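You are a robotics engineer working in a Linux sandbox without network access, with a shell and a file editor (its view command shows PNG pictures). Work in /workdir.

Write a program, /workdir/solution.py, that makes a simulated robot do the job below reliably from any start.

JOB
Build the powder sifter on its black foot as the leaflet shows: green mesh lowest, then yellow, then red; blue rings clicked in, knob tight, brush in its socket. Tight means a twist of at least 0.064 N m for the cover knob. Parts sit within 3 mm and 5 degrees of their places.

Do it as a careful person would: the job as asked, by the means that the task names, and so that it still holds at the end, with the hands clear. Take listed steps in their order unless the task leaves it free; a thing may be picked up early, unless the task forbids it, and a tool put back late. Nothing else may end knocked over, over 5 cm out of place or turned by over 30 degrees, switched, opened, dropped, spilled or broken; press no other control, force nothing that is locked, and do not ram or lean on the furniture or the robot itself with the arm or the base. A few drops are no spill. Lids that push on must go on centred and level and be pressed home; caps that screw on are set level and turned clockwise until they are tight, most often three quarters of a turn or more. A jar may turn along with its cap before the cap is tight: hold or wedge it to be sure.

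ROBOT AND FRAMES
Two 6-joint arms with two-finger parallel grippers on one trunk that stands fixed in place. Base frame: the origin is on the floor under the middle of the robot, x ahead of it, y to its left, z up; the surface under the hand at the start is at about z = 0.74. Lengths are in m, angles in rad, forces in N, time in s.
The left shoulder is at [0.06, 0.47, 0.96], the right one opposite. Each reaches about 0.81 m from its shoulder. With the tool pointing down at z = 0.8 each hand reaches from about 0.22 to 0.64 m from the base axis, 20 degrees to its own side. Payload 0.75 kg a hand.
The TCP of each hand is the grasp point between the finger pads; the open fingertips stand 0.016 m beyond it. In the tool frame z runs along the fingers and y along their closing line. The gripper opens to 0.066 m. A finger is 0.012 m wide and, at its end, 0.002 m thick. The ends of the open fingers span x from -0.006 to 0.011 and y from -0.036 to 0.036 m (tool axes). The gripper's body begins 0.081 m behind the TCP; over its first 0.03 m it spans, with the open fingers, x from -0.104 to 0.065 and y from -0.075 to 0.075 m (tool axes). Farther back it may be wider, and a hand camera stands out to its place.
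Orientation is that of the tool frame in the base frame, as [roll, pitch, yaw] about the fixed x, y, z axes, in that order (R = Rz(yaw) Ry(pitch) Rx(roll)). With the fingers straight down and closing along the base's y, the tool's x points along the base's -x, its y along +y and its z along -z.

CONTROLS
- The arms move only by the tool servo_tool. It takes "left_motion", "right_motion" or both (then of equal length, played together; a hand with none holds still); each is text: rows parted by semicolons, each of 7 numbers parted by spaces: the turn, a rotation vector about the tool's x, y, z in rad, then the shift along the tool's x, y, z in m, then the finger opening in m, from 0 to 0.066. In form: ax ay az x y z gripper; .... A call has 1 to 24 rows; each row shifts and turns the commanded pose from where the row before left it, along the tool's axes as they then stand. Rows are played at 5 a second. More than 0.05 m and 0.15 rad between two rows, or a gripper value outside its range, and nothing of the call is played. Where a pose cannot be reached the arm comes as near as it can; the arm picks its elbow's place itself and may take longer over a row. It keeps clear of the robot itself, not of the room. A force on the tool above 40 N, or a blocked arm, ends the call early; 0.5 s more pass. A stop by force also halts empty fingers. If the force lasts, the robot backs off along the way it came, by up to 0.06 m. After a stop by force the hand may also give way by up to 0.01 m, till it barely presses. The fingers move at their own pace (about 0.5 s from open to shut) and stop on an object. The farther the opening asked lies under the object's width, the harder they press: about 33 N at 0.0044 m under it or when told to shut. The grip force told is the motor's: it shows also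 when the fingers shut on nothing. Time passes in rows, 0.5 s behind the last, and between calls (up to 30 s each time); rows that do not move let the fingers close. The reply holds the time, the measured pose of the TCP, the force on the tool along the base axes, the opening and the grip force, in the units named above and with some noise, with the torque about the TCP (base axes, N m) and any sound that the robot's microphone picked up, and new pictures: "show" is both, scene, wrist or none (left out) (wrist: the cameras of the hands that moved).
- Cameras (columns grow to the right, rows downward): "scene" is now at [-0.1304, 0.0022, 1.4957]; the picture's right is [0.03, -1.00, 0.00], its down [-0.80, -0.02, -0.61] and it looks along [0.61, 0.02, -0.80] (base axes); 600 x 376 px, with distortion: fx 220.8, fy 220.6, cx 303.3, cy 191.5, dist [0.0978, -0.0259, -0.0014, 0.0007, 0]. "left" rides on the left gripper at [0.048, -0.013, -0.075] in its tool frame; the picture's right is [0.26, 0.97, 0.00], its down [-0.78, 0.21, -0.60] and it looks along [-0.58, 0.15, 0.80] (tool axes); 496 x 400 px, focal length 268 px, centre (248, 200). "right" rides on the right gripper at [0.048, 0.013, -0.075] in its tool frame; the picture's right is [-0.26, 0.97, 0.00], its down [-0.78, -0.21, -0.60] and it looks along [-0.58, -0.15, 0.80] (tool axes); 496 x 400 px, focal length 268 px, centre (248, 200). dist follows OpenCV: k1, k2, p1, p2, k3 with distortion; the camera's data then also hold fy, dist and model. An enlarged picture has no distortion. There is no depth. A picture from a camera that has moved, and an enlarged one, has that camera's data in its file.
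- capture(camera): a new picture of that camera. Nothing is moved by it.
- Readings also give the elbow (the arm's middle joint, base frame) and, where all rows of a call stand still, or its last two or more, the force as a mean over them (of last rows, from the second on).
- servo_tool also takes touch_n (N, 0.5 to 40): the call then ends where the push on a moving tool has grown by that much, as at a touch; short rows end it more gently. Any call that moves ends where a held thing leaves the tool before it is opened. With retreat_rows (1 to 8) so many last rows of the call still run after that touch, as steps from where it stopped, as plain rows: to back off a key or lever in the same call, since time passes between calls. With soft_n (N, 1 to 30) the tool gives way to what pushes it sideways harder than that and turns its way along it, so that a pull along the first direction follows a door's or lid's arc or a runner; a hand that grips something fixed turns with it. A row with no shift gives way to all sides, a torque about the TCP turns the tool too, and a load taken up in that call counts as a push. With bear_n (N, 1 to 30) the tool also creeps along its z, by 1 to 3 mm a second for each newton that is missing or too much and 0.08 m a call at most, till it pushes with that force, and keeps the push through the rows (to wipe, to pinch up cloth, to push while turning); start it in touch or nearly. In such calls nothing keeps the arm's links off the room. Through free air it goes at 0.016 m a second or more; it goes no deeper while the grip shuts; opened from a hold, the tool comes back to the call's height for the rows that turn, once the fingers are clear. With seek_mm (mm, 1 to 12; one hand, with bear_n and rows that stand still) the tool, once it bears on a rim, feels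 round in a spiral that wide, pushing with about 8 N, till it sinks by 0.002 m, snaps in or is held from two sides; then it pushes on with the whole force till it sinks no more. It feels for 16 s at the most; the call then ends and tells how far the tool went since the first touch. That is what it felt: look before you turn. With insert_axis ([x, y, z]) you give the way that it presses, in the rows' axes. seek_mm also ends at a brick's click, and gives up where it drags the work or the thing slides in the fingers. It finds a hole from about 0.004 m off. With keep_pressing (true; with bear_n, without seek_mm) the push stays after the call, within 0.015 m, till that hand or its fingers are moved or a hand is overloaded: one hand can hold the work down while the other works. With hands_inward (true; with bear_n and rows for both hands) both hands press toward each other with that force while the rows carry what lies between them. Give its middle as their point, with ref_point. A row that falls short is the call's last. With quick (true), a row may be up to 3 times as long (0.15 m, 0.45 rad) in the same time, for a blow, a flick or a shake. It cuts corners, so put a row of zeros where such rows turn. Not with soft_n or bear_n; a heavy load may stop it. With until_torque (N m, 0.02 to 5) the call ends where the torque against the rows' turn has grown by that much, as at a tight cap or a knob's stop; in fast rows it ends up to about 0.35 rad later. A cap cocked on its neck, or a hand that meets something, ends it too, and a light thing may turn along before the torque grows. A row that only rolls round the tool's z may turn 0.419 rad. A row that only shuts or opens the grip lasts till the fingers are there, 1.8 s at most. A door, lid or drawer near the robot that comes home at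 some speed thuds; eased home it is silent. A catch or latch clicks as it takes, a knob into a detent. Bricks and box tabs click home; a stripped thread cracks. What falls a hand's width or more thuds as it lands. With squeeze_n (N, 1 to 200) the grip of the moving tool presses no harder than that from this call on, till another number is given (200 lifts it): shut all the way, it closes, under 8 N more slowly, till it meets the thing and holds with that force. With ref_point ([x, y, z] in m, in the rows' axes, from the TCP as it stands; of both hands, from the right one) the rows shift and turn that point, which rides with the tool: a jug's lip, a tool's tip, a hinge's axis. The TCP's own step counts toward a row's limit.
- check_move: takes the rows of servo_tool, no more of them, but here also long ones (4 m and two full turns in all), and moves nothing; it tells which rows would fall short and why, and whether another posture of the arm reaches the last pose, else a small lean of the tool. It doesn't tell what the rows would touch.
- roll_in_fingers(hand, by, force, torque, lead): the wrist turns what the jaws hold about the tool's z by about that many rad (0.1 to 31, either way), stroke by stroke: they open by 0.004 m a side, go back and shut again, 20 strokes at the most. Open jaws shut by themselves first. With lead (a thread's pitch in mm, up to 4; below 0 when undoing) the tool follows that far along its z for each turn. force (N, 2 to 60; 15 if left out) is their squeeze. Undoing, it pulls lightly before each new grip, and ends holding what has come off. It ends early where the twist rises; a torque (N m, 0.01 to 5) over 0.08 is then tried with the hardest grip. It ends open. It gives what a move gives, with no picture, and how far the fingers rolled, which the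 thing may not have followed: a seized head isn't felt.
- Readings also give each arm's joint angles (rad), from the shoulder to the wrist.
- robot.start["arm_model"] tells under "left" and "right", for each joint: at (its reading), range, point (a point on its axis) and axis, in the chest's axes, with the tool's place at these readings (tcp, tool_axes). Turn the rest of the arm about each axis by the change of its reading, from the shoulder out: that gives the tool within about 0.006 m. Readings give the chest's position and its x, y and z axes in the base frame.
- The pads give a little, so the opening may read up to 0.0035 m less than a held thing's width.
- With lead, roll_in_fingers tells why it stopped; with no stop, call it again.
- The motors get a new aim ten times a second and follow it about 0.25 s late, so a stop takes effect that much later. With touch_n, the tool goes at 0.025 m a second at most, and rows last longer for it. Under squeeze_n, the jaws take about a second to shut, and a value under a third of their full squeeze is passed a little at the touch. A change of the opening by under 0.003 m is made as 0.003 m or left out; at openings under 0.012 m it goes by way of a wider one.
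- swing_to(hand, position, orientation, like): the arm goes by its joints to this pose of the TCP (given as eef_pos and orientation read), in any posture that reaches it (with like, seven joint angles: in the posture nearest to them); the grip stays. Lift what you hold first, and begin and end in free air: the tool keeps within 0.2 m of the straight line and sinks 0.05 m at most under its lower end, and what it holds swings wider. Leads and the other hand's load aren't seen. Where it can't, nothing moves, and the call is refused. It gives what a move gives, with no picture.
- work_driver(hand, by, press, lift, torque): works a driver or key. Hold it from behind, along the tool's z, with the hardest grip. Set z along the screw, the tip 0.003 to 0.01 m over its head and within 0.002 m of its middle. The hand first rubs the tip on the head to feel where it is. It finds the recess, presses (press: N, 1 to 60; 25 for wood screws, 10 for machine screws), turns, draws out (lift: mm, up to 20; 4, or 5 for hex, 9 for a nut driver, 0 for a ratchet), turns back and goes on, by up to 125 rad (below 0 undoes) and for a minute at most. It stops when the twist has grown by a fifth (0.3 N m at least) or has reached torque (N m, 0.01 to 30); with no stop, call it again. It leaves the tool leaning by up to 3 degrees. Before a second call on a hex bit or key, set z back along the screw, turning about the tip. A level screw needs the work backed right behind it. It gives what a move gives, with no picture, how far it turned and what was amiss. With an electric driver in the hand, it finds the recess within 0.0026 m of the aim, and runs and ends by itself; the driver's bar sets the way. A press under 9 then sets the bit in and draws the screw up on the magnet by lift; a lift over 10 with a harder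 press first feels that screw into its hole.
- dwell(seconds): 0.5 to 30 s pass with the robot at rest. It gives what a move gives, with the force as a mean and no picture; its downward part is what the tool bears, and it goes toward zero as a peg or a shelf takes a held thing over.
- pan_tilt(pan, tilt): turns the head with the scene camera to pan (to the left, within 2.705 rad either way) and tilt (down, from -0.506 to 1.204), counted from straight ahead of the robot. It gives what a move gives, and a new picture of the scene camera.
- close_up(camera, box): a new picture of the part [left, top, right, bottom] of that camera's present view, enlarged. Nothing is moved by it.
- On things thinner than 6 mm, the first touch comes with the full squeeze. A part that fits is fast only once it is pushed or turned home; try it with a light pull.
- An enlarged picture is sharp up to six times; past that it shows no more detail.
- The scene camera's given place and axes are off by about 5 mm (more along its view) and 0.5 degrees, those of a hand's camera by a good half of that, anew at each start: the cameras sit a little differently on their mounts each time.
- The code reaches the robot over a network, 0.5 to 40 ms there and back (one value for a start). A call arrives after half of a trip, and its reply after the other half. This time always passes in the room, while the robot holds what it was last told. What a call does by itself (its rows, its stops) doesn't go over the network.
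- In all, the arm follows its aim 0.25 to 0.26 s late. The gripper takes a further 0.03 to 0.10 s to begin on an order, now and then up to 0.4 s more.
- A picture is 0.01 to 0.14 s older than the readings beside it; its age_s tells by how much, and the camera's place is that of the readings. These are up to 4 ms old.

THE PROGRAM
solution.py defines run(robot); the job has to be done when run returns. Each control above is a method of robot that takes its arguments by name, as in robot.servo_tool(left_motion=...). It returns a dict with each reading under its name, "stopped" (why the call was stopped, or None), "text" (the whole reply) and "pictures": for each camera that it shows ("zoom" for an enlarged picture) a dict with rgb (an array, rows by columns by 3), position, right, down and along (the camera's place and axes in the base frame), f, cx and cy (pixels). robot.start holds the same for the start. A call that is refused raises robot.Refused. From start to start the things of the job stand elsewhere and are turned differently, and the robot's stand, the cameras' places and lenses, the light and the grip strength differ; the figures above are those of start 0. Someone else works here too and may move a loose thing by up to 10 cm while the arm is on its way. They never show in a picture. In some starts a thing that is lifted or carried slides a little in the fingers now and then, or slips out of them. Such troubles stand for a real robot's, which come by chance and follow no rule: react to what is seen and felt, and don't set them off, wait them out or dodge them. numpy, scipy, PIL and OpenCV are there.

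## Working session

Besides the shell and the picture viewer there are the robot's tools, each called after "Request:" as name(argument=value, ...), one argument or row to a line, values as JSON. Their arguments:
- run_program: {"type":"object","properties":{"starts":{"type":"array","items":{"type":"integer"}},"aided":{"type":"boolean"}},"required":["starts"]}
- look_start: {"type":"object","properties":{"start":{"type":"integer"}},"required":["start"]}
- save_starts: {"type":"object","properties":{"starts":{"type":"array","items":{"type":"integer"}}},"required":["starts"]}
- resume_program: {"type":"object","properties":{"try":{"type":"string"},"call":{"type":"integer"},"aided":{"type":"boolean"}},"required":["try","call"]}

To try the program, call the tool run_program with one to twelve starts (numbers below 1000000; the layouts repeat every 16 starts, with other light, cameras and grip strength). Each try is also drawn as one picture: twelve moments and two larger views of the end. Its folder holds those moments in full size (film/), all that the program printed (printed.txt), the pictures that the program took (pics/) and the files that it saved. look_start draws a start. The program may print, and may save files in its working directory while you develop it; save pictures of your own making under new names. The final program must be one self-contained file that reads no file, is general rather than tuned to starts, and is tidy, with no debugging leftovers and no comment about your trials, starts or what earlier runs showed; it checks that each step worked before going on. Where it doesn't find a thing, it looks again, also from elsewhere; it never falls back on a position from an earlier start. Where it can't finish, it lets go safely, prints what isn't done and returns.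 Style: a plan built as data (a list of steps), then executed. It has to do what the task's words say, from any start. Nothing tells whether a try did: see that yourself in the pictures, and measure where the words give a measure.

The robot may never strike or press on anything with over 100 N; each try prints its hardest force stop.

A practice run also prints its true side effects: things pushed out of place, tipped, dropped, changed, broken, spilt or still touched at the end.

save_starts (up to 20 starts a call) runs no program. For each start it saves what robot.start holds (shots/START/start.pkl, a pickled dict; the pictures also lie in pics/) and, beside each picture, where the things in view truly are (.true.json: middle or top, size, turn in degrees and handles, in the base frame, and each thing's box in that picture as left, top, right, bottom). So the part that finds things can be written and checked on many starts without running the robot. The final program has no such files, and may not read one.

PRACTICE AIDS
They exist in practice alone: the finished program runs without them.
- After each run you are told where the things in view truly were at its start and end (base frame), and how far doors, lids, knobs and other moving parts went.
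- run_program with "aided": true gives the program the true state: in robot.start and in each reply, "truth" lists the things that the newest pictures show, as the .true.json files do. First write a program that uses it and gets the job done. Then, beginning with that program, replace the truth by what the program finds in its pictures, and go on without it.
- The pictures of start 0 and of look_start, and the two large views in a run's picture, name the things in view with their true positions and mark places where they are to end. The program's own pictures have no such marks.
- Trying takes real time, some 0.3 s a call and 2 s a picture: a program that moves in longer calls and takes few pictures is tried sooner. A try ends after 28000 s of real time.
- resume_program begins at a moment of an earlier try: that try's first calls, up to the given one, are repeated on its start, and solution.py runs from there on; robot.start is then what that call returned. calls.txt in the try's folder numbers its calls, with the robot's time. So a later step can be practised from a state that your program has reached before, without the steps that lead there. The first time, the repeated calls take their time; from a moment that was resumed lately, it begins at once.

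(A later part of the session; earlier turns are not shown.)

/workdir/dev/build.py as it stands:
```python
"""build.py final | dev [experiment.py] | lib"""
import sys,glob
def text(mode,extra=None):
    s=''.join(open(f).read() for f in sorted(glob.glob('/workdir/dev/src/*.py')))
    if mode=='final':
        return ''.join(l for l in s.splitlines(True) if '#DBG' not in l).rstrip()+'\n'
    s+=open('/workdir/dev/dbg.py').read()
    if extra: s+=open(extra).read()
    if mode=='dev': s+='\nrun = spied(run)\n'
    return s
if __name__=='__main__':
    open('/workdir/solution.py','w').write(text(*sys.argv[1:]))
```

```bash
cd /workdir/dev; cat lib.py; cat t48.py; cat dbg.py; cat ../runs/028_start813/pics/148_zoom.json; grep -v -e ' option ' ../runs/029_start813/log.txt | sed -n 1,140p | cut -c1-190
```

```text
import sys; sys.path.insert(0,'/workdir/dev')
import build as _b
exec(compile(_b.text('lib'),'lib_src','exec'))
def load(run):
    return pickle.load(open(f'/workdir/runs/{run}/rec.pkl','rb'))
def getview(run,rec,i):
    d=rec['views'][i]; v=View.__new__(View); v.rgb=cv2.imread(f'/workdir/runs/{run}/v%03d.png'%i)[...,::-1].copy(); v.size=np.array(v.rgb.shape[1::-1])
    v.pose=Pose(*d['pose']); v.f=d['f']; v.centre=d['centre']; v.dist=d['dist']; v.blinds=[(NOTHING.in_fingers(HERE,d['arms'][d['camera']][2]),Pose(*d['tool']))] if 'tool' in d else []; v.camera=d['camera']; v.id=i
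    return v
def draw(view,items,k=1,hiders=(),label=None,gamma=1.0):
    im=cv2.resize(view.rgb,None,fx=k,fy=k,interpolation=cv2.INTER_CUBIC)
    if gamma!=1: im=(255*(im/255.)**gamma).astype(np.uint8)
    for j,(shape,pose) in enumerate(items):
        for u in view.project(outline(shape,pose,view,hiders)[0]):
            x,y=int(round((u[0]+.5)*k-.5)),int(round((u[1]+.5)*k-.5))
            im[max(y,0):y+2,max(x,0):x+2]=[(255,0,255),(0,255,255),(255,255,0),(0,255,0)][j%4]
    if getattr(view,'camera','hand')!='scene': im=im[::-1,::-1].copy()
    if label: cv2.putText(im,label,(4,14),0,0.5,(0,255,0),1)
    return im
def sheet(ims,cols=4,name='m'):
    H=max(i.shape[0] for i in ims);W=max(i.shape[1] for i in ims)
    M=np.zeros((H*((len(ims)+cols-1)//cols),W*min(cols,len(ims)),3),np.uint8)
    for k,i in enumerate(ims): M[k//cols*H:k//cols*H+i.shape[0],k%cols*W:k%cols*W+i.shape[1]]=i
    cv2.imwrite(f'/workdir/pics/{name}.png',M[...,::-1])
from t45 import *
ims=[]
for r,s,calls in ((27,711,(587,593)),(26,700,(232,239)),(26,701,(300,307)),(26,702,(636,643)),(26,706,(470,477)),(26,705,(93,103)),(26,702,(252,258)),(27,708,(351,358)),(27,710,(130,137)),(27,706,(642,650)),(27,709,(167,176))):
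    run='%03d_start%d'%(r,s); rec=load(run)
    for c in calls:
        i=[k for k,v in enumerate(rec['views']) if v['call']<=c][-1]
        v=getview(run,rec,i)
        f0=[f for f in rec['fits'] if f['view']==i-1][0]; shape=SH[f0['shape']]
        hiders=[(SH[n],Pose(*p)) for n,p in f0['hiders']]
        step=[st for st in PLAN if st.shape is shape and any(h[0] is st.base for h in hiders)][-1]
        seat=[p for sh,p in hiders if sh is step.base][-1].raised(step.seat)
        f=max(find_askew(shape,seat,v,hiders),key=lambda f:f.merit)
        print(s,i,shape.name,(f.pose.p-seat.p)*1e3,f.pose.axis[:2]/DEG,'%.2f'%f.score,f.count,"%.2f"%share_shown(shape,f,v),'facing %.2f'%(f.pose.axis@unit(v.pose.p-f.pose.raised(shape.middle).p)))
        ims.append(draw(v,[(shape,f.pose)],hiders=hiders,label='%d v%d %.2f'%(s,i,f.score),gamma=0.7))
sheet(ims,4)

import pickle, time
np.set_printoptions(precision=4, suppress=True, linewidth=220)
REC = dict(views=[], fits=[], arm=[], calls=[])
STATE = dict(n=0, t=0, on=False, truth={})
def log(*a):
    if STATE['on']:
        with open('log.txt', 'a') as f:
            print('[%d %.0fs]' % (STATE['n'], STATE['t']), *a, file=f)
def pp(p): return (p.p.copy(), p.R.copy())
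def record_view(rig, camera, view):
    if not STATE['on']: return
    view.id = len(REC['views'])
    cv2.imwrite('v%03d.png' % view.id, view.rgb[..., ::-1])
    REC['views'].append(dict(camera=camera, call=STATE['n'], pose=pp(view.pose), f=view.f, centre=view.centre, dist=view.dist,
        arms={s: (pp(a.pose), a.joints, a.width) for s, a in rig.arms.items()}, truth=rig.reading.get('truth')))
    if view.blinds: REC['views'][-1]['tool'] = pp(view.blinds[0][1])
def record_fit(shape, guess, view, shift, tilt, hiders, r):
    if not STATE['on']: return
    REC['fits'].append(dict(shape=shape.name, guess=pp(guess), view=getattr(view, 'id', -1), shift=shift, tilt=tilt, hiders=[(s.name, pp(p)) for s, p in hiders], pose=pp(r.pose), score=r.score))
    log('   fit#%d v%d %s' % (len(REC['fits']) - 1, getattr(view, 'id', -1), shape.name), 'p', np.round(r.pose.p, 4), 'd', np.round((r.pose.p - guess.p) * 1e3, 1), 'ax', np.round(r.pose.axis[:2] / DEG, 1), 'sc %.2f n %d' % (r.score, r.count))
def record_arm(arm, kind):
    if not STATE['on']: return
    REC['arm'].append(dict(side=arm.side, kind=kind, call=STATE['n'], aim=pp(arm.aim), qa=arm.model.joints(arm.aim, arm.joints), q=arm.joints, pose=pp(arm.pose), force=arm.read('wrist_force'), torque=arm.read('ft_torque'), width=arm.width, stopped=arm.rig.reading['stopped']))
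class Spy:
    def __init__(s, robot):
        s._r = robot; s.start = robot.start; s.Refused = robot.Refused; STATE['on'] = True
    def __getattr__(s, name):
        def f(**k):
            STATE['n'] += 1
            try: r = getattr(s._r, name)(**k)
            except s.Refused as e:
                log('REFUSED', name, e); raise
            STATE['t'] = r.get('t', STATE['t'])
            extra = [l for l in r['text'].split('\n') if l and not l.startswith(('t:', 'left_', 'right_', 'chest', 'head pan', 'stops so far')) and 'joints allow' not in l]
            if extra and name not in ('capture', 'close_up'): log('   TEXT', name, extra)
            for o in r.get('truth') or []: pass
            REC['calls'].append((name, k, {a: b for a, b in r.items() if a not in ('pictures', 'text')}))
            return r
        return f
def dump():
    pickle.dump(REC, open('rec.pkl', 'wb'))
def spied(main):
    def run(robot):
        t = time.time()
        try: main(Spy(robot))
        except Exception:
            import traceback; log(traceback.format_exc()); print(traceback.format_exc()[-120:])
        finally:
            log('real time %.0f' % (time.time() - t)); dump()
    return run
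{"position": [0.3773, 0.1135, 0.9697], "right": [0.5293, 0.8343, -0.1542], "down": [0.3419, -0.0434, 0.9388], "along": [0.7764, -0.5497, -0.3082], "f": 528.8, "cx": 245.3, "cy": 394.4, "age_s": 0.046}[12 4s]    fit#0 v9 fingertips p [0.3653 0.4703 1.122 ] d [2.7 1.4 0.5] ax [28.7  0.1] sc 0.82 n 108
[12 4s] mount left [-2.6169  1.3671  0.8864] 0.8192493251153435
[13 4s]    fit#1 v10 fingertips p [ 0.3604 -0.4708  1.1195] d [-1.7 -0.8 -1.9] ax [28.7 -0.1] sc 0.91 n 110
[13 4s] mount right [ 2.4275 -0.8131  0.7841] 0.9142291108908045
[13 4s]    fit#2 v8 foot p [0.5327 0.0019 0.7468] d [11.7  0.4 -5.2] ax [-0.  -0.1] sc 0.67 n 380
[13 4s]    fit#3 v8 foot p [ 0.6385 -0.3969  0.7519] d [ 3.5 -0.9 -0.1] ax [-0.  -0.1] sc 0.31 n 346
[13 4s]    fit#4 v8 foot p [0.3794 0.4614 0.7471] d [-3.6 -0.6 -4.9] ax [0.1 0.1] sc 0.25 n 420
[13 4s]    fit#5 v8 mesh p [ 0.3356 -0.0884  0.7496] d [ 3.6  0.1 -2.4] ax [ 0.4 -0.3] sc 0.77 n 225
[13 4s]    fit#6 v8 mesh p [ 0.3787 -0.4289  0.7481] d [ 3.2 -1.4 -3.9] ax [ 0.2 -0.4] sc 0.85 n 218
[13 4s]    fit#7 v8 mesh p [ 0.3194 -0.2563  0.7489] d [ 2.4  0.2 -3.1] ax [ 0.2 -0.3] sc 0.74 n 228
[13 4s]    fit#8 v8 ring p [ 0.6436 -0.4019  0.7489] d [ 4.1 -1.4 -3.1] ax [ 0.1 -0.1] sc 0.77 n 270
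[13 4s]    fit#9 v8 ring p [ 0.5911 -0.2618  0.7491] d [ 4.1 -0.8 -2.9] ax [-0.  -0.2] sc 0.79 n 281
[13 4s]    fit#10 v8 ring p [ 0.5907 -0.1334  0.7493] d [ 2.2  0.1 -2.7] ax [-0.  -0.1] sc 0.80 n 284
[13 4s]    fit#11 v8 ring p [ 0.6544 -0.1915  0.7536] d [5.9 5.  1.6] ax [ 6.5 -3.6] sc 0.14 n 267
[13 4s]    fit#12 v8 ring p [ 0.6674 -0.3104  0.755 ] d [11.4  1.6  3. ] ax [2.1 0.5] sc 0.17 n 267
[13 4s]    fit#13 v8 brush p [0.5816 0.3911 0.7571] d [9.6 5.6 5.1] ax [ 0.2 -0.1] sc 0.77 n 54
[13 4s]    fit#14 v8 brush p [0.5871 0.3941 0.7521] d [-7.4 -6.4  0.1] ax [ 0.2 -0.1] sc 0.73 n 55
[13 4s]    fit#15 v8 brush p [0.5407 0.3686 0.7506] d [-8.8 -1.9 -1.4] ax [0. 0.] sc 0.30 n 54
[13 4s]    fit#16 v8 pan p [0.3656 0.2639 0.7545] d [11.1  1.4  2.5] ax [0.8 0.3] sc 0.60 n 214
[13 4s]    fit#17 v8 pan p [0.3645 0.2632 0.7559] d [ 0.9  0.5 -2.4] ax [1.  0.4] sc 0.60 n 214
[13 4s]    fit#18 v8 pan p [0.3336 0.0625 0.7494] d [-2.9 -0.5 -2.6] ax [-0.6 -0.3] sc 0.61 n 217
[13 4s]    fit#19 v8 pan p [0.3338 0.0626 0.7491] d [ 0.1 -0.4 -1.1] ax [-0.6 -0.3] sc 0.61 n 217
[13 4s]    fit#20 v8 pan p [0.5651 0.2564 0.7496] d [-6.9 -4.6 -2.4] ax [-2.1  0.3] sc 0.44 n 186
[13 4s]    fit#21 v8 pan p [0.5686 0.2584 0.7453] d [ 0.8  0.4 -1.5] ax [-1.8 -0.3] sc 0.44 n 186
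[13 4s]    fit#22 v8 pan p [0.3837 0.4604 0.7521] d [11.2 -3.1  0.1] ax [ 0.4 13.1] sc 0.57 n 211
[13 4s]    fit#23 v8 pan p [0.3835 0.4603 0.7523] d [ 4.6  0.1 -2.1] ax [ 0.4 13.1] sc 0.57 n 211
[13 4s]    fit#24 v8 pan p [0.5876 0.1373 0.7523] d [17.1  2.3  0.3] ax [ 0.  -0.1] sc 0.57 n 185
[13 4s]    fit#25 v8 pan p [0.5864 0.1371 0.7535] d [ 7.3  1.1 -7.2] ax [ 0.1 -0.1] sc 0.56 n 185
[13 4s]    fit#26 v8 pan p [0.679  0.3034 0.7507] d [-2.5  4.9 -1.3] ax [-6.8 -7.3] sc 0.31 n 174
[13 4s]    fit#27 v8 pan p [0.6808 0.3033 0.7553] d [-1.6  5.9  2.7] ax [ 8.6 -4.1] sc 0.29 n 175
[13 4s]    fit#28 v8 pan p [0.3407 0.1583 0.7496] d [ 1.2 -5.2 -2.4] ax [-9.6 -0.8] sc 0.21 n 214
[13 4s]    fit#29 v8 pan p [0.3307 0.1617 0.7479] d [-2.6  0.5  0.6] ax [ 0.5 -6.2] sc 0.20 n 217
[13 4s]    fit#30 v8 frame p [0.3666 0.2644 0.753 ] d [12.1  1.9  1. ] ax [0.1 0. ] sc 0.70 n 327
[13 4s]    fit#31 v8 frame p [0.3663 0.2642 0.7533] d [ 2.7  1.5 -5. ] ax [0.1 0. ] sc 0.70 n 327
[13 4s]    fit#32 v8 frame p [0.331  0.0621 0.7519] d [-5.5 -0.9 -0.1] ax [-0.2 -0.1] sc 0.65 n 343
[13 4s]    fit#33 v8 frame p [0.3311 0.0621 0.7517] d [-1.7  0.2  2.3] ax [-0.2 -0.1] sc 0.65 n 343
[13 4s]    fit#34 v8 frame p [0.5694 0.2633 0.7526] d [-2.6  2.3  0.6] ax [-7.6 -5.9] sc 0.27 n 287
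[13 4s]    fit#35 v8 frame p [0.5686 0.2588 0.7439] d [ 1.5  0.7 -2.1] ax [-1.5 -0.5] sc 0.30 n 278
[13 4s]    fit#36 v8 frame p [0.3838 0.4604 0.7515] d [11.3 -3.1 -0.5] ax [-0.  12.7] sc 0.63 n 306
[13 4s]    fit#37 v8 frame p [0.3837 0.4603 0.7517] d [ 4.4  1.  -2.3] ax [-0.  12.7] sc 0.63 n 306
[13 4s]    fit#38 v8 frame p [0.5676 0.132  0.7505] d [-2.9 -3.  -1.5] ax [-8.6 -1.5] sc 0.33 n 289
[13 4s]    fit#39 v8 frame p [0.5843 0.1366 0.7547] d [ 6.   0.6 -5.1] ax [0. 0.] sc 0.36 n 278
[13 4s]    fit#40 v8 frame p [0.6877 0.2961 0.7503] d [ 6.2 -2.4 -1.7] ax [-13.3   0.2] sc 0.25 n 264
[13 4s]    fit#41 v8 frame p [0.681  0.2955 0.7552] d [-1.5 -1.9  2.6] ax [10.7  4.3] sc 0.25 n 243
[13 4s]    fit#42 v8 frame p [0.3388 0.1647 0.7507] d [-0.7  1.2 -1.3] ax [-8.6 -9.1] sc 0.17 n 362
[13 4s]    fit#43 v8 frame p [0.3322 0.1617 0.7471] d [-0.1 -0.6  0.2] ax [-1.1 -4.8] sc 0.15 n 341
[13 4s]    fit#44 v8 cover p [0.3722 0.2673 0.751 ] d [14.7  3.3 -1. ] ax [-7.4 -4.2] sc 0.43 n 169
[13 4s]    fit#45 v8 cover p [0.3709 0.2666 0.7528] d [ 5.9  2.3 -4.2] ax [-7. -4.] sc 0.42 n 169
[13 4s]    fit#46 v8 cover p [0.344  0.0637 0.7603] d [-0.  -0.8  8.3] ax [ 1.6 -0. ] sc 0.53 n 172
[13 4s]    fit#47 v8 cover p [0.3433 0.0636 0.7614] d [-4.5 -0.9  6.9] ax [ 1.8 -0. ] sc 0.54 n 173
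[13 4s]    fit#48 v8 cover p [0.5882 0.2659 0.7514] d [ 7.2  1.9 -0.6] ax [ 0.1 -0.1] sc 0.64 n 154
[13 4s]    fit#49 v8 cover p [0.5874 0.2656 0.7522] d [ 3.3  0.7 -3.1] ax [ 0.1 -0. ] sc 0.64 n 154
[13 4s]    fit#50 v8 cover p [0.3899 0.4689 0.7546] d [12.9  0.9  2.6] ax [-14.9  -9.8] sc 0.36 n 169
[13 4s]    fit#51 v8 cover p [0.3879 0.4647 0.7493] d [ 4.4  2.8 -3.3] ax [-5.3  6.1] sc 0.38 n 168
[13 4s]    fit#52 v8 cover p [0.5811 0.1341 0.7527] d [ 3.1 -2.4  0.7] ax [0.6 2.3] sc 0.41 n 156
[13 4s]    fit#53 v8 cover p [0.5807 0.1341 0.7531] d [ 0.8  1.  -0.2] ax [0.7 2.3] sc 0.41 n 156
[13 4s]    fit#54 v8 cover p [0.6927 0.307  0.7546] d [2.2 5.5 2.6] ax [-10.1  -8.6] sc 0.29 n 148
[13 4s]    fit#55 v8 cover p [0.6951 0.3075 0.7524] d [ 4.1 12.3  2.4] ax [-10.3  -8.2] sc 0.28 n 147
[13 4s]    fit#56 v8 cover p [0.3462 0.1658 0.7519] d [ 2.2  0.8 -0.1] ax [ 1.5 -6. ] sc 0.19 n 173
[13 4s]    fit#57 v8 cover p [0.344  0.1652 0.7518] d [-0.9  0.1 -0.8] ax [ 0.9 -1.9] sc 0.19 n 172
[13 4s]    fit#58 v8 knob p [ 0.5168 -0.3767  0.7527] d [ 4.8 -3.2  0.7] ax [0.3 0.2] sc 0.64 n 44
[13 4s]    fit#59 v8 knob p [0.7754 0.3179 0.7523] d [0.9 1.4 0.3] ax [ 0.7 -7.9] sc 0.51 n 42
[13 4s]    fit#60 v8 knob p [0.4414 0.0001 0.7539] d [ 8.9 -1.4  1.9] ax [-2.2  3.5] sc 0.42 n 49
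[13 4s]    fit#61 v8 knob p [0.2281 0.392  0.7516] d [ 1.1 -5.5 -0.4] ax [1.1 2.1] sc 0.27 n 55
[13 4s]    fit#62 v8 knob p [0.6849 0.109  0.7526] d [ 3.4 -2.   0.6] ax [-2.8  0.1] sc 0.53 n 43
[13 4s]    fit#63 v8 knob p [0.7426 0.2686 0.7515] d [-1.9 -2.9 -0.5] ax [ 4.1 -1.4] sc 0.34 n 42
[13 4s]    fit#64 v8 sweeper p [0.5246 0.3954 0.7513] d [-2.4 -0.6 -0.7] ax [ 1.4 -0.6] sc 0.67 n 54
[13 4s]    fit#65 v8 sweeper p [0.4777 0.2283 0.7514] d [-2.8  0.3 -0.6] ax [ 1.6 -0.2] sc 0.64 n 54
[13 4s]    fit#66 v8 sweeper p [ 0.4337 -0.2256  0.7514] d [-1.8  0.9 -0.6] ax [ 1.  -1.1] sc 0.67 n 54
[13 4s]    fit#67 v8 sweeper p [ 0.2087 -0.5923  0.7512] d [-1.8  3.2 -0.8] ax [ 0.7 -0.4] sc 0.18 n 58
[13 4s]    fit#68 v8 sweeper p [ 0.272  -0.2014  0.7527] d [ 4.5 -1.9  0.7] ax [-2.   1.6] sc 0.17 n 58
[13 4s]    fit#69 v8 sweeper p [ 0.1546 -0.665   0.7511] d [-1.9  2.5 -0.9] ax [-3.6  2. ] sc 0.18 n 60
[13 4s]    fit#70 v8 sweeper p [ 0.2076 -0.3739  0.7521] d [-1.4 -1.9  0.1] ax [0.9 1.8] sc 0.21 n 59
[13 4s]    fit#71 v8 sweeper p [0.2692 0.098  0.7522] d [ 3.2 -7.   0.2] ax [-3.3  1.2] sc 0.21 n 58
[15 12s]    fit#72 v11 foot p [0.5444 0.004  0.7443] d [ 9.4 -9.6 -6. ] ax [2.4 0.7] sc 0.42 n 519
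[15 12s]    fit#73 v11 foot p [ 0.5219 -0.0123  0.7524] d [ -1.2  12.1 -15.8] ax [ 4.7 -1.8] sc 0.14 n 528
[15 12s]    fit#74 v11 foot p [ 0.5315 -0.0342  0.7872] d [ 7.3 -1.1 10.6] ax [ 6.5 -1.2] sc 0.16 n 466
[16 12s]    fit#75 v12 foot p [0.527  0.0026 0.752 ] d [-0.4  0.5  1. ] ax [0.1 0.1] sc 0.43 n 566
[17 12s]    fit#76 v13 socket p [0.4411 0.0015 0.769 ] d [-0.   0.4  0.2] ax [ 0. -0.] sc 0.44 n 288
[17 12s]    fit#77 v13 socket p [0.4399 0.0027 0.7497] d [ 4.  -4.6 -8.8] ax [-0.  0.] sc 0.15 n 284
[17 12s]    fit#78 v13 socket p [0.4303 0.0126 0.7605] d [-1.8  4.5  6. ] ax [0. 0.] sc 0.14 n 298
[20 16s]    fit#79 v14 foot p [ 0.5384 -0.0062  0.7502] d [ 2.5  1.9 -2.3] ax [-1.8  2. ] sc 0.51 n 541
[20 16s]    fit#80 v14 foot p [0.5202 0.0367 0.7791] d [-3.5  6.9  8.7] ax [3.7 5.4] sc 0.19 n 451
[20 16s]    fit#81 v14 foot p [0.5199 0.0402 0.7829] d [-6.9 -0.5 -0.4] ax [8.4 4.1] sc 0.20 n 424
[21 16s]    fit#82 v15 foot p [0.5277 0.0014 0.7522] d [-1.1  0.8  0.4] ax [-0.   0.1] sc 0.51 n 573
[22 16s]    fit#83 v16 socket p [ 0.4417 -0.005   0.769 ] d [-2.  -2.7  3. ] ax [ 0. -0.] sc 0.58 n 326
[22 16s]    fit#84 v16 socket p [ 0.4404 -0.0064  0.7468] d [ 4.7  3.6 -6.5] ax [ 0. -0.] sc 0.19 n 286
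[22 16s]    fit#85 v16 socket p [ 0.4363 -0.0109  0.7533] d [-1.9 -1.5 -2.2] ax [0. 0.] sc 0.18 n 294
[23 19s] socket [array([-87.0521,  -0.3639,  17.0223]), array([-86.464 ,  -6.858 ,  17.0351])] [0.43702422794433216, 0.5822153383838324] errors [array([-0.0151, -0.0028,  0.    ]), array([-0
[23 19s] STEP pan
[23 19s] choice 0.9424777960769379
[23 19s] plan left lean 36 [0.6001 0.1345 0.7523] True
[26 23s]    fit#86 v17 pan p [0.5928 0.1344 0.7408] d [ 1.4  0.5 -2.1] ax [3.1 1.2] sc 0.42 n 350
[26 23s]    fit#87 v17 pan p [0.5855 0.1306 0.7154] d [  4.7   0.4 -14. ] ax [2.4 0.8] sc 0.21 n 310
[26 23s]    fit#88 v17 pan p [0.5934 0.1352 0.7374] d [-0.7 23.8  4.8] ax [-3.1 -5. ] sc 0.21 n 334
[29 27s]    fit#89 v18 pan p [0.5994 0.1363 0.7457] d [3.3 2.8 0.7] ax [2.7 1.5] sc 0.47 n 173
[29 27s]    fit#90 v18 pan p [0.5951 0.1352 0.7163] d [ 11.   -3.2 -14. ] ax [1.2 1. ] sc 0.25 n 175
[29 27s]    miss [4.4381 6.256  0.6729] q [ 0.688  0.887  1.119 -0.63   0.986  1.489]
[31 30s]    fit#91 v19 pan p [0.5995 0.136  0.7463] d [ 0.  -0.3  0.6] ax [2.7 1.4] sc 0.48 n 156
[31 30s]    fit#92 v19 pan p [0.5994 0.136  0.7463] d [-6.   5.4 -7. ] ax [2.7 1.4] sc 0.48 n 156
[31 30s]    miss [ 0.4212 -0.0663 -0.2088] q [ 0.679  0.888  1.114 -0.642  0.995  1.485]
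[33 32s]    fit#93 v20 pan p [0.6005 0.137  0.7464] d [1.1 1.  0.1] ax [2.7 1.5] sc 0.48 n 152
[34 33s]    at grasp [-0.462   0.2552  0.3527] [0.2 0.2 3. ]
[35 34s]    width 0.0026
[40 41s]    fit#94 v21 foot p [ 0.5403 -0.0032  0.7492] d [0.2 0.9 0.5] ax [0.1 0. ] sc 0.52 n 581
[40 41s]    fit#95 v21 foot p [ 0.53   -0.0092  0.7444] d [ 4.6  6.5 18.4] ax [-10.1  -1.3] sc 0.20 n 444
[40 41s]    fit#96 v21 foot p [0.5341 0.046  0.789 ] d [-0.  12.2 11.1] ax [ 2.3 -0.5] sc 0.18 n 504
[41 41s]    fit#97 v22 foot p [ 0.5395 -0.0013  0.7518] d [-0.3  0.   0.8] ax [0.1 0. ] sc 0.52 n 579
[44 44s]    fit#98 v23 pan p [0.5406 0.0021 0.8103] d [ 1.4 -0.3  2.8] ax [-2.5 -1.5] sc 0.58 n 313
[44 44s]    fit#99 v23 pan p [0.5218 0.0121 0.7999] d [ 1.7 -3.8 -1.1] ax [12.7  1.4] sc 0.21 n 319
[44 44s]    fit#100 v23 pan p [0.5406 0.0021 0.8103] d [ 15.4 -18.8  -5.9] ax [-2.6 -1.5] sc 0.59 n 313
[44 44s]    gap [ -0.0308  -3.0798 -43.9485] tilt [-2.5515 -1.5309] [-10.    9.5   1.1] w 2.6
[46 47s]    fit#101 v24 pan p [ 0.5392 -0.006   0.7862] d [ 0.5 -0.4 -0.1] ax [-0.5  0.1] sc 0.65 n 333
[46 47s]    gap [  1.4123   5.0284 -19.8354] tilt [-0.5306  0.1094] [-7.4  5.1  1.4] w 2.6
[48 51s]    fit#102 v25 pan p [ 0.5412 -0.001   0.7822] d [ 0.4 -0.4 -0.2] ax [-0.1  0.2] sc 0.63 n 333
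[48 51s]    gap [ -0.592    0.0726 -15.7678] tilt [-0.0856  0.2216] [ 0.9 -1.2  3.1] w 2.6
[50 52s]    fit#103 v26 pan p [ 0.5409 -0.0005  0.7721] d [-0.1 -0.1 -0.1] ax [-0.1  0.2] sc 0.63 n 332
[50 52s]    gap [-0.2739 -0.4072 -5.7355] tilt [-0.1309  0.2042] [ 1.3 -0.8  2.7] w 2.6
[52 53s]    fit#104 v27 pan p [0.5401 0.0003 0.7664] d [ 0.7 -0.5 -0.1] ax [0.1 0. ] sc 0.61 n 286
[52 53s]    gap [ 0.5315 -1.2364  0.0157] tilt [0.1372 0.0445] [-3.7  2.4  2.4] w 2.6
[56 58s]    fit#105 v28 pan p [0.5403 0.     0.7662] d [ 0.4  0.2 -0.4] ax [0.  0.1] sc 0.58 n 312
[56 58s]    fit#106 v28 foot p [ 0.5414 -0.0004  0.7523] d [0.7 0.5 0.3] ax [-0.   0.1] sc 0.35 n 567
[56 58s] SEATED pan [-0.3434  0.99   -0.2343] [0.0076 0.1116] least 0.40 0.5837804483282676
[56 58s] STEP frame
[56 58s] choice 0.9424777960769379
[56 58s] plan left lean 36 [0.3791 0.2616 0.753 ] True
[59 62s]    fit#107 v29 frame p [0.381  0.2438 0.7599] d [-2.8 -3.1 -2.5] ax [1.7 3.1] sc 0.46 n 502
[59 62s]    fit#108 v29 frame p [0.381  0.2438 0.7599] d [ -5.6 -13.    6.9] ax [1.7 3.1] sc 0.46 n 502
[59 62s]    fit#109 v29 frame p [0.3847 0.2495 0.747 ] d [ -2.8 -15.5   1.2] ax [3.  6.7] sc 0.16 n 592
[62 66s]    fit#110 v30 frame p [0.3769 0.2403 0.7649] d [-4.6 -7.4  8.6] ax [1.9 5.5] sc 0.12 n 332
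[62 66s]    fit#111 v30 frame p [0.3826 0.2307 0.7597] d [-6.2 -9.7  9.1] ax [4.7 4.9] sc 0.11 n 403
[62 66s]    fit#112 v30 frame p [0.3851 0.2268 0.7658] d [-0.6 -9.3  7.5] ax [3.1 4.7] sc 0.11 n 419
[62 66s] SETBACK the frame is not where it was
[74 74s]    fit#113 v39 mesh p [ 0.3482 -0.0913  0.7494] d [ 2.7  0.2 -2.6] ax [ 0.4 -0.3] sc 0.77 n 225
[74 74s]    fit#114 v39 mesh p [ 0.3912 -0.4316  0.7482] d [ 3.7 -1.1 -3.8] ax [ 0.2 -0.4] sc 0.84 n 218
[74 74s]    fit#115 v39 mesh p [ 0.3319 -0.259   0.7491] d [ 2.9 -1.  -2.9] ax [ 0.2 -0.3] sc 0.74 n 228
[74 74s]    fit#116 v39 ring p [ 0.6562 -0.4047  0.7489] d [ 4.7 -1.2 -3.1] ax [ 0.1 -0.2] sc 0.77 n 269
[74 74s]    fit#117 v39 ring p [ 0.6037 -0.2646  0.749 ] d [ 3.2 -0.6 -3. ] ax [-0.1 -0.1] sc 0.79 n 281
[74 74s]    fit#118 v39 ring p [ 0.6033 -0.1362  0.7492] d [ 2.8 -1.2 -2.8] ax [-0.1 -0.2] sc 0.80 n 284
[74 74s]    fit#119 v39 ring p [ 0.6559 -0.1948  0.7527] d [-6.1  3.2  0.7] ax [14.1  3.7] sc 0.18 n 261
```

```bash
cd /workdir/dev; cat src/b_parts.py src/c_vision.py
```

```text
# ------------------------------------------------------------------- parts

class Shape:
    """The drawing of a round part, in mm above its underside.

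    tubes (inner radius, outer radius, low, high) are its bulk, rims (radius, height) the circles
    that show as edges, and walls (radius, low, high) the cylinders whose sides show.  pinch tells
    how it is taken: the radius of the pinched wall (0 for a pin or hub), the height of the
    fingertips and the thickness between them.  spokes (radius, height) bound what else stands out.
    """

    def __init__(self, name, tubes, rims=(), walls=(), middle=None, pinch=(0, 0, 0), spokes=(), lines=()):
        self.name = name
        self.tubes = np.reshape(tubes, (-1, 4)) * MM
        self.rims = np.reshape(rims, (-1, 2)) * MM
        self.walls = np.reshape(walls, (-1, 3)) * MM
        self.lines = np.reshape(lines, (-1, 2, 3)) * MM
        self.bulk = np.vstack([self.tubes[:, [1, 3]], np.reshape(spokes, (-1, 2)) * MM])
        self.radius, self.height = self.tubes[:, [1, 3]].max(0, initial=0)
        self.middle = self.height if middle is None else middle * MM
        self.pinch_radius, self.pinch_height, self.thickness = np.array(pinch) * MM
        self.opening = self.thickness + 22 * MM
        self.small = bool(self.radius < 30 * MM)
        self.slender = bool(self.height > 4 * self.radius)
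        self.hulls = []

    def in_fingers(self, tool, opening):
        """This shape with the fingers of a tool at that pose in its frame, which hide some of it."""
        both = copy.copy(self)
        for side in (-1, 1):
            corners = np.vstack([finger_edges(opening, side, back) for back in (0, 40, 72)])
            both.hulls = both.hulls + [ConvexHull(tool.out(corners)).equations - [0, 0, 0, 0.8 * MM]]
        return both


FOOT = Shape('foot', [(0, 61.5, 0, 12), (51, 58, 12, 21)],
             [(58, 22.3), (52.7, 22.7), (50.8, 20.4), (62, 11.7), (61.3, 0), (58.1, 14.4)], [(62, 1, 11)])
SOCKET = Shape('socket', [(7.5, 12.6, 0, 26)],
               [(12.25, 26.5), (9.4, 26.6), (7.4, 24.4), (12.6, 0), (12.65, 26)], [(12.6, 1, 25)])
PAN = Shape('pan', [(48, 50, 2, 36), (0, 48, 0, 3)], [(50, 36), (47.95, 36), (50, 2)], [(50, 3, 35)],
            pinch=(49, 24, 2))
FRAME = Shape('frame', [(47.5, 50, 25, 37), (43, 50, 7, 25), (43, 46.5, 0, 7)],
              [(50, 37), (47.75, 37), (43, 25), (47, 25), (43, 0), (50, 7)], [(50, 8, 36)], pinch=(46.5, 19.5, 7))
MESH = Shape('mesh', [(38.2, 46.5, 0, 4), (0, 12, 0, 4), (0, 5.9, 4, 22)],
             [(46.5, 4), (38.2, 4), (12, 4), (4.3, 22), (5.9, 20.5), (46.5, 0.8)], [(5.9, 5, 20)],
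             middle=4, pinch=(0, 11.5, 11.8))
RING = Shape('ring', [(47.5, 51.5, 11.6, 19.3), (43, 51.5, 7.3, 11.6), (43, 46.5, 0, 7.3)],
             [(51.5, 19.3), (48, 19.3), (43, 11.55), (46.9, 11.6), (43, 0), (51.5, 7.3)], [(51.5, 8, 19)],
             pinch=(47.2, 9.5, 8.5))
SWEEPER = Shape('sweeper', [(6.6, 11, 0, 14)], [(11, 13.6), (7.6, 14), (6.6, 12.9), (10.9, -0.2)], [(11, 5, 13)],
                pinch=(0, 9, 22), spokes=[(37, 5)])
COVER = Shape('cover', [(0, 51, 6, 10), (0, 20, 10, 12), (43, 46.5, 0, 6), (0, 8, 10, 23), (0, 3, 23, 34)],
              [(51, 10), (51, 6), (8, 13), (8, 23), (2, 34)], [(8, 14, 22), (2.9, 24, 33)],
              middle=10, pinch=(0, 18, 16))
KNOB = Shape('knob', [(0, 12.4, 0, 14), (0, 10, 14, 18)], [(10.05, 18), (12.6, 13.9), (12.65, 0)], [(12.6, 1, 13)],
             pinch=(0, 8, 25))
BRUSH = Shape('brush', [(0, 6.5, 1, 70), (0, 7.5, 70, 88), (0, 8, 88, 119)],
              [(7.5, 70.3), (7.5, 88), (8.5, 119), (5, 0)], [(6.6, 26, 68), (7.6, 72, 86)],
              middle=70, pinch=(0, 50, 13), spokes=[(14, 25), (12, 119)])

SOCKET_ON_FOOT = np.array([-86, 0, 17]) * MM
NOTHING = Shape('nothing', [])
HERE = Pose(np.zeros(3))
TIP = np.array([3.7, 0, 16]) * MM       # between the fingertips, in the tool's frame
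HEEL = np.array([8.5, 0, 16]) * MM      # their lowest edge when the tool leans


def finger_edges(opening, side, back):
    """Points on the four long edges of a finger, that many mm behind its tip, in the tool's frame."""
    across = np.array([(-1.1, -0.1), (8.5, -0.1), (8.6, 2.05), (-1.1, 2.0)])
    slopes = np.array([(-0.357, 0.097), (0.207, 0.097), (0.207, 0.422), (-0.357, 0.3)])
    x, y = (across + back * slopes).T
    return np.column_stack([x, side * (y + opening / MM / 2), np.full(4, 16.0 - back)]) * MM


def fingertips(opening):
    """The edges by which the fingertips show to their own camera."""
    lines = []
    for side in (-1, 1):
        tip, near, far = (finger_edges(opening, side, back) for back in (0, 20, 30))
        lines += [(tip[0], far[0]), (tip[0], tip[1]), (tip[2], near[2])]
    return Shape('fingertips', [], middle=16, lines=np.array(lines) / MM)


def hand_points(opening):
    """Points that span the hand with its cameras, in the tool's frame."""
    points = [finger_edges(opening, side, back) for side in (-1, 1) for back in (0, 10, 22, 36, 52, 70)]
    for box in ([(-35, 35), (-75, 75), (-111, -81)], [(35, 65), (-28, 28), (-105, -68)],
                [(-104, -50), (-25, 25), (-150, -84)], [(-40, 40), (-40, 40), (-220, -130)]):
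        ticks = [np.linspace(low, high, int((high - low) / 30) + 2) for low, high in box]
        points.append(np.stack(np.meshgrid(*ticks), -1).reshape(-1, 3) * MM)
    return np.vstack(points)


class Grasp:
    """A tool's pose in the frame of a part.  A wall is pinched on that side of the tool's heading."""

    def __init__(self, shape, azimuth, lean, side):
        self.azimuth, self.lean, self.side = azimuth, lean, side
        R = tool_axes(azimuth, lean)
        ahead, aside = 2 * MM * np.tan(lean), 0.0
        if shape.pinch_radius:
            ahead = 0.35 * (shape.height - shape.pinch_height + 3 * MM) * np.tan(lean + 12 * DEG)
            aside = side * np.sqrt(shape.pinch_radius ** 2 - ahead ** 2)
        self.tool = Pose(ahead * heading(azimuth) + aside * R[:, 1] + shape.pinch_height * UP - R @ TIP, R)

# ------------------------------------------------------------------ vision

class View:
    """A picture with its camera, whose x runs right, y down and z along the line of sight."""

    def __init__(self, picture):
        self.rgb = picture['rgb']
        self.size = np.array(self.rgb.shape[1::-1])
        axes = np.column_stack([picture[k] for k in ('right', 'down', 'along')])
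        self.pose = Pose(picture['position'], Rotation.from_matrix(axes).as_matrix())
        self.f = np.array([picture['f'], picture.get('fy', picture['f'])])
        self.centre = np.array([picture['cx'], picture['cy']]) - 0.5
        self.dist = np.array(picture.get('dist', np.zeros(5)), float)
        self.blinds = []

    @cached_property
    def tones(self):
        """The picture in square-root brightness, which evens out the grain."""
        return cv2.GaussianBlur(np.sqrt(self.rgb.astype(np.float32) / 255), (0, 0), 0.7)

    @cached_property
    def grain(self):
        return np.percentile(np.linalg.norm(self.tones[::3, 2:] - self.tones[::3, :-2], axis=-1), 40) / 2

    def within(self, frame):
        """The same view, with its places told in another frame."""
        view, change = copy.copy(self), frame.inverse()
        view.pose, view.blinds = change * self.pose, [(shape, change * pose) for shape, pose in self.blinds]
        return view

    def project(self, points):
        local = self.pose.into(points)
        xy = local[..., :2] / np.maximum(local[..., 2:], 1e-3)
        if self.dist.any():
            k1, k2, p1, p2, k3 = self.dist
            x, y = xy[..., 0], xy[..., 1]
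            r2 = np.minimum(x * x + y * y, 2.6)
            gain = 1 + r2 * (k1 + r2 * (k2 + r2 * k3))
            xy = np.stack([x * gain + 2 * p1 * x * y + p2 * (r2 + 2 * x * x),
                           y * gain + p1 * (r2 + 2 * y * y) + 2 * p2 * x * y], -1)
        return xy * self.f + self.centre

    def on_level(self, pixel, z):
        """The point at height z that shows at the pixel; for pictures with no distortion."""
        ray = self.pose.R @ np.append((np.asarray(pixel) - self.centre) / self.f, 1.0)
        return self.pose.p + ray * (z - self.pose.p[2]) / ray[2]

    def scale(self, point):
        """Pixels for each metre at the point."""
        return self.f[0] / max(self.pose.into(point)[2], 0.03)

    def holds(self, pixels, margin=2):
        return np.all((pixels >= margin) & (pixels <= self.size - 1 - margin), axis=-1)


def sample(image, pixels):
    """Values of the image at any array of fractional pixels."""
    flat = pixels.reshape(-1, 2).astype(np.float32)
    padded = np.concatenate([flat, np.zeros((-len(flat) % 1024, 2), np.float32)]).reshape(-1, 1024, 2)
    values = cv2.remap(image, padded, None, cv2.INTER_LINEAR, borderMode=cv2.BORDER_REPLICATE)
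    return values.reshape((-1,) + image.shape[2:])[:len(flat)].reshape(pixels.shape[:-1] + image.shape[2:])


def hidden_by(shape, pose, points, eye):
    """Which of the points the shape hides from the eye."""
    start, eye = pose.into(points), pose.into(eye)
    ray = unit(eye - start)
    rise = np.where(abs(ray[:, 2]) < 1e-6, 1e-6, ray[:, 2])
    a = (ray[:, :2] ** 2).sum(1) + 1e-12
    b = (ray[:, :2] * start[:, :2]).sum(1)
    c = (start[:, :2] ** 2).sum(1)
    hidden = np.zeros(len(points), bool)
    for inner, outer, low, high in shape.tubes + np.array([0.25, -0.25, 0.15, -0.15]) * MM:
        ends = np.sort([(low - start[:, 2]) / rise, (high - start[:, 2]) / rise], axis=0)
        first, last = np.maximum(ends[0], 0.6 * MM), ends[1]
        nearest, at_first, at_last = (a * t * t + 2 * b * t + c
                                      for t in (np.clip(-b / a, first, np.maximum(first, last)), first, last))
        hidden |= (last > first) & (nearest < outer ** 2) & (np.maximum(at_first, at_last) > inner ** 2)
    for faces in shape.hulls:
        at_start, at_eye = start @ faces[:, :3].T + faces[:, 3], faces[:, :3] @ eye + faces[:, 3]
        crossing = at_start / (at_start - at_eye + 1e-12)
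        hidden |= (np.where(at_start > at_eye, crossing, 0).max(1, initial=0)
                   < np.where(at_start > at_eye, 1, crossing).min(1, initial=1))
    return hidden


def outline(shape, pose, view, hiders=(), anywhere=False):
    """Points on the edges that the view shows of the shape: their places and directions."""
    spacing = max(5.0 / view.scale(pose.p), 0.35 * MM)
    points, ways = [], []
    for r, z in shape.rims:
        angle = np.linspace(0, 2 * np.pi, int(np.clip(2 * np.pi * r / spacing, 16, 130)), endpoint=False)
        cos, sin = np.cos(angle), np.sin(angle)
        points.append(np.column_stack([r * cos, r * sin, z + 0 * cos]))
        ways.append(np.column_stack([-sin, cos, 0 * cos]))
    eye = pose.into(view.pose.p)
    for r, low, high in shape.walls:
        if norm(eye[:2]) > 1.1 * r:
            z = np.linspace(low, high, int(np.clip((high - low) / spacing, 2, 24)) + 2)[1:-1]
            for side in (-1, 1):
                points.append(r * heading(azimuth_of(eye) + side * np.arccos(r / norm(eye[:2]))) + z[:, None] * UP)
                ways.append(np.tile(UP, (len(z), 1)))
    for start, end in shape.lines:
        points.append(np.linspace(start, end, int(np.clip(norm(end - start) / spacing, 4, 30)) + 2)[1:-1])
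        ways.append(np.tile(unit(end - start), (len(points[-1]), 1)))
    points, ways = pose.out(np.vstack(points)), np.vstack(ways) @ pose.R.T
    pixels = view.project(points)
    seen = (view.holds(pixels, 3) | anywhere) & (view.pose.into(points)[:, 2] > 0.015)
    for body, place in [(shape, pose), *hiders, *(() if anywhere else view.blinds)]:
        seen &= ~hidden_by(body, place, points, view.pose.p)
    return points[seen], ways[seen]


class EdgeSearch:
    """The edges found across a shape's outline, and how a change of pose would shift that outline.

    A change is five numbers: a shift, and turns about the base's x and y through the shape's middle.
    """
    KEPT = 6

    def __init__(self, shape, pose, view, hiders, spread):
        points, ways = outline(shape, pose, view, hiders)
        if len(points) < 15:
            raise Setback('the %s is out of sight' % shape.name)
        pixels = view.project(points)
        along = unit(view.project(points + 1e-5 * ways) - pixels)
        across = np.column_stack([along[:, 1], -along[:, 0]])
        pull = np.column_stack([((view.project(points + 1e-5 * e) - pixels) * across).sum(1) / 1e-5 for e in np.eye(3)])
        self.middle = pose.raised(shape.middle).p
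        self.slopes = np.hstack([pull, np.cross(points - self.middle, pull)[:, :2]])
        self.reach = np.ceil(np.clip(2.2 * np.percentile(np.linalg.norm(self.slopes * spread, axis=1), 75), 4, 70))
        self.found, self.strength = self.scan(view, pixels, along, across)

    def scan(self, view, pixels, along, across):
        """For each point, how many pixels across from it the cleanest edges lie, and how strong they are."""
        steps = np.arange(-self.reach - 1, self.reach + 1.1, 0.5)
        lines = pixels[:, None] + steps[:, None] * across[:, None]
        strips = np.stack([sample(view.tones, lines + t * along[:, None]) for t in (-2.4, -0.8, 0.8, 2.4)])
        rises = strips[:, :, 2:] - strips[:, :, :-2]
        mean = rises.mean(0)
        power = np.linalg.norm(mean, axis=-1)
        clutter = np.linalg.norm(rises - mean, axis=-1).mean(0)
        peak = (power[:, 1:-1] > power[:, :-2]) & (power[:, 1:-1] >= power[:, 2:]) & view.holds(lines[:, 2:-2])
        floor = max(min(2.0 * np.percentile(power, 40), 5.0 * view.grain), 0.003)
        clean = np.maximum(power - 0.7 * clutter - 0.4 * floor, 0)[:, 1:-1]
        strength = np.where(peak, clean / (clean + 1.5 * floor), 0)
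        best = np.argsort(-strength, axis=1)[:, :self.KEPT]
        before, at, after = (np.take_along_axis(power, best + k, 1) for k in range(3))
        between = np.clip((before - after) / np.minimum(before - 2 * at + after, -1e-9), -1, 1)
        return steps[best + 2] + 0.25 * between, np.take_along_axis(strength, best, 1)

    def agreement(self, changes, blur):
        """For each change and point, the support by the best edge and the pixels that are missing to it."""
        gaps = self.found - (changes @ self.slopes.T)[..., None]
        support = self.strength * np.exp(-0.5 * (gaps / blur) ** 2)
        best = support.argmax(-1)[..., None]
        return np.take_along_axis(support, best, -1)[..., 0], np.take_along_axis(gaps, best, -1)[..., 0]

    def screen(self, changes, blur):
        """The summed support of very many changes, by table."""
        steps = np.arange(-self.reach - 2, self.reach + 2)
        table = (self.strength[..., None] * np.exp(-0.5 * ((self.found[..., None] - steps) / blur) ** 2)).max(1)
        every = slice(None, None, max(1, len(table) // 220))
        index = np.clip(np.rint(changes @ self.slopes[every].T - steps[0]), 0, len(steps) - 1).astype(int)
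        return table[every][np.arange(index.shape[1]), index].sum(1)

    def settle(self, changes, blurs, wanted, spread):
        """Draws each change to the edges near it, and weakly to the wanted change."""
        for blur in blurs:
            weights, gaps = self.agreement(changes, blur)
            weights = weights / (2.0 * blur) ** 2
            normal = (weights[:, None, :] * self.slopes.T) @ self.slopes + np.diag(spread ** -2.0)
            pulls = (weights * gaps) @ self.slopes + (wanted - changes) / spread ** 2
            changes = changes + np.linalg.solve(normal, pulls[..., None])[..., 0]
        return changes


def likely_places(shape, guess, view, reach, count, hiders=()):
    """Poses shifted across the line of sight, by up to reach, at which the outline best meets edges."""
    points, ways = outline(shape, guess, view, hiders, anywhere=True)
    middle = guess.raised(shape.middle).p
    shrink = min(1.0, 1 / (view.scale(middle) * max(0.6 * MM, shape.radius / 45)))
    small = cv2.resize(view.tones, None, fx=shrink, fy=shrink, interpolation=cv2.INTER_AREA)
    small = cv2.GaussianBlur(small, (0, 0), 0.7)
    gx, gy = cv2.Sobel(small, cv2.CV_32F, 1, 0, ksize=1), cv2.Sobel(small, cv2.CV_32F, 0, 1, ksize=1)
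    xx, xy, yy = (gx * gx).sum(-1), (gx * gy).sum(-1), (gy * gy).sum(-1)
    norming = xx + yy + 9 * max(np.median(xx + yy), 1e-5)
    span = int(np.ceil(reach * view.scale(middle) * shrink))
    pixels = (view.project(points) + 0.5) * shrink - 0.5
    along = unit(view.project(points + 1e-5 * ways) - view.project(points))
    pad = span + 1
    first, second = (np.pad(cv2.GaussianBlur(field / norming, (0, 0), 0.8), 2 * pad) for field in (yy - xx, -2 * xy))
    votes = np.zeros((2 * span + 1,) * 2, np.float32)
    for (u, v), (a, b) in zip(np.rint(pixels).astype(int), along):
        if -pad < u < small.shape[1] + pad - 1 and -pad < v < small.shape[0] + pad - 1:
            window = np.s_[v + 2 * pad - span:v + 2 * pad + span + 1, u + 2 * pad - span:u + 2 * pad + span + 1]
            votes += (a * a - b * b) * first[window] + 2 * a * b * second[window]
    tops = np.argwhere(votes == cv2.dilate(votes, np.ones((9, 9), np.uint8)))
    tops = tops[np.argsort(-votes[tuple(tops.T)])[:count]]
    sight = unit(middle - view.pose.p)
    places = []
    for v, u in (tops - span) / shrink:
        shift = view.pose.R @ np.array([u, v, 0]) / view.scale(middle)
        places.append(guess.shifted(shift - sight * (shift @ sight)))
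    return places


class Fit:
    """A fitted pose, the share of its outline that edges bear out, and the number of points on that outline."""

    def __init__(self, pose, score, count):
        self.pose, self.score, self.count = pose, score, count
        self.merit = score * np.sqrt(count)


def fit(shape, guess, view, shift, tilt, hiders=()):
    """Finds the shape in the view near the guess, which may be off by about that shift and tilt."""
    spread = np.concatenate([np.broadcast_to(shift, 3), np.broadcast_to(tilt, 2)]).astype(float)
    random = np.random.default_rng(0)
    first = guess.raised(shape.middle).p
    pose, tolerance = guess, spread
    for round_number in range(4):
        search = EdgeSearch(shape, pose, view, hiders, tolerance)
        wanted = np.concatenate([first - search.middle, swing_between(pose.axis, guess.axis)[:2]])
        changes, coarse = np.zeros((1, 5)), 1.0
        if round_number < 2:
            coarse = max(search.reach / 14, 1.2)
            changes = random.normal(size=(9000, 5)) * tolerance * random.uniform(0.4, 1.15, (9000, 1))
            changes = changes[np.argsort(-search.screen(changes, coarse))[:48]]
            changes[-1] = 0
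        changes = search.settle(changes, np.geomspace(coarse * 1.2, 0.6, 10), wanted, spread)
        support = search.agreement(changes, 0.8)[0]
        best = np.argmax(support.sum(1) - 0.6 * (((changes - wanted) / spread) ** 2).sum(1))
        pose = pose.turned(np.append(changes[best, 3:], 0), search.middle).shifted(changes[best, :3])
        tolerance = np.minimum(spread, np.array([2 * MM] * 3 + [2 * DEG] * 2)) * (1.0 if round_number == 0 else 0.15)
    record_fit(shape, guess, view, shift, tilt, hiders, Fit(pose, float(support[best].mean()), support.shape[1]))  #DBG
    return Fit(pose, float(support[best].mean()), support.shape[1])


def fits_from(guesses, shape, view, shift, tilt, hiders):
    """The fits from those of the guesses that the view shows."""
    fits = []
    for guess in guesses:
        try:
            fits.append(fit(shape, guess, view, shift, tilt, hiders))
        except Setback:
            continue
    return fits


def find(shape, guess, view, reach, tilt, hiders=()):
    """As fit, for a guess that may be far off."""
    sight = abs(unit(guess.raised(shape.middle).p - view.pose.p))
    shift = min(0.25 * shape.radius, 4 * MM) + sight * min(0.4 * reach, 5 * MM)
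    fits = fits_from(likely_places(shape, guess, view, reach, 3), shape, view, shift, tilt, hiders)
    if not fits:
        raise Setback('the %s is out of sight' % shape.name)
    return max(fits, key=lambda found: found.merit)


def share_shown(shape, found, view):
    """How much of a fitted shape's outline is neither hidden nor out of the picture."""
    return found.count / len(outline(shape, found.pose, view, anywhere=True)[0])


def find_askew(shape, seat, view, hiders):
    """The fits of a part that may have come to rest aslant over its seat; not edge-on, where it suits any line."""
    slants = [np.zeros(3)] + [tilt * DEG * heading(way * DEG) for tilt, way in product((16, 36), range(0, 360, 45))]
    poses = [seat.turned(slant, seat.p).shifted(0.4 * shape.radius * norm(slant) * UP) for slant in slants]
    guesses = [guess for pose in poses for guess in likely_places(shape, pose, view, 0.03, 3)]
    shift = min(0.25 * shape.radius, 4 * MM) + 5 * MM * abs(unit(seat.p - view.pose.p))
    return [found for found in fits_from(guesses, shape, view, shift, 8 * DEG, hiders)
            if found.pose.axis @ unit(view.pose.p - found.pose.raised(shape.middle).p) > 0.07
            and share_shown(shape, found, view) > 0.6]
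```

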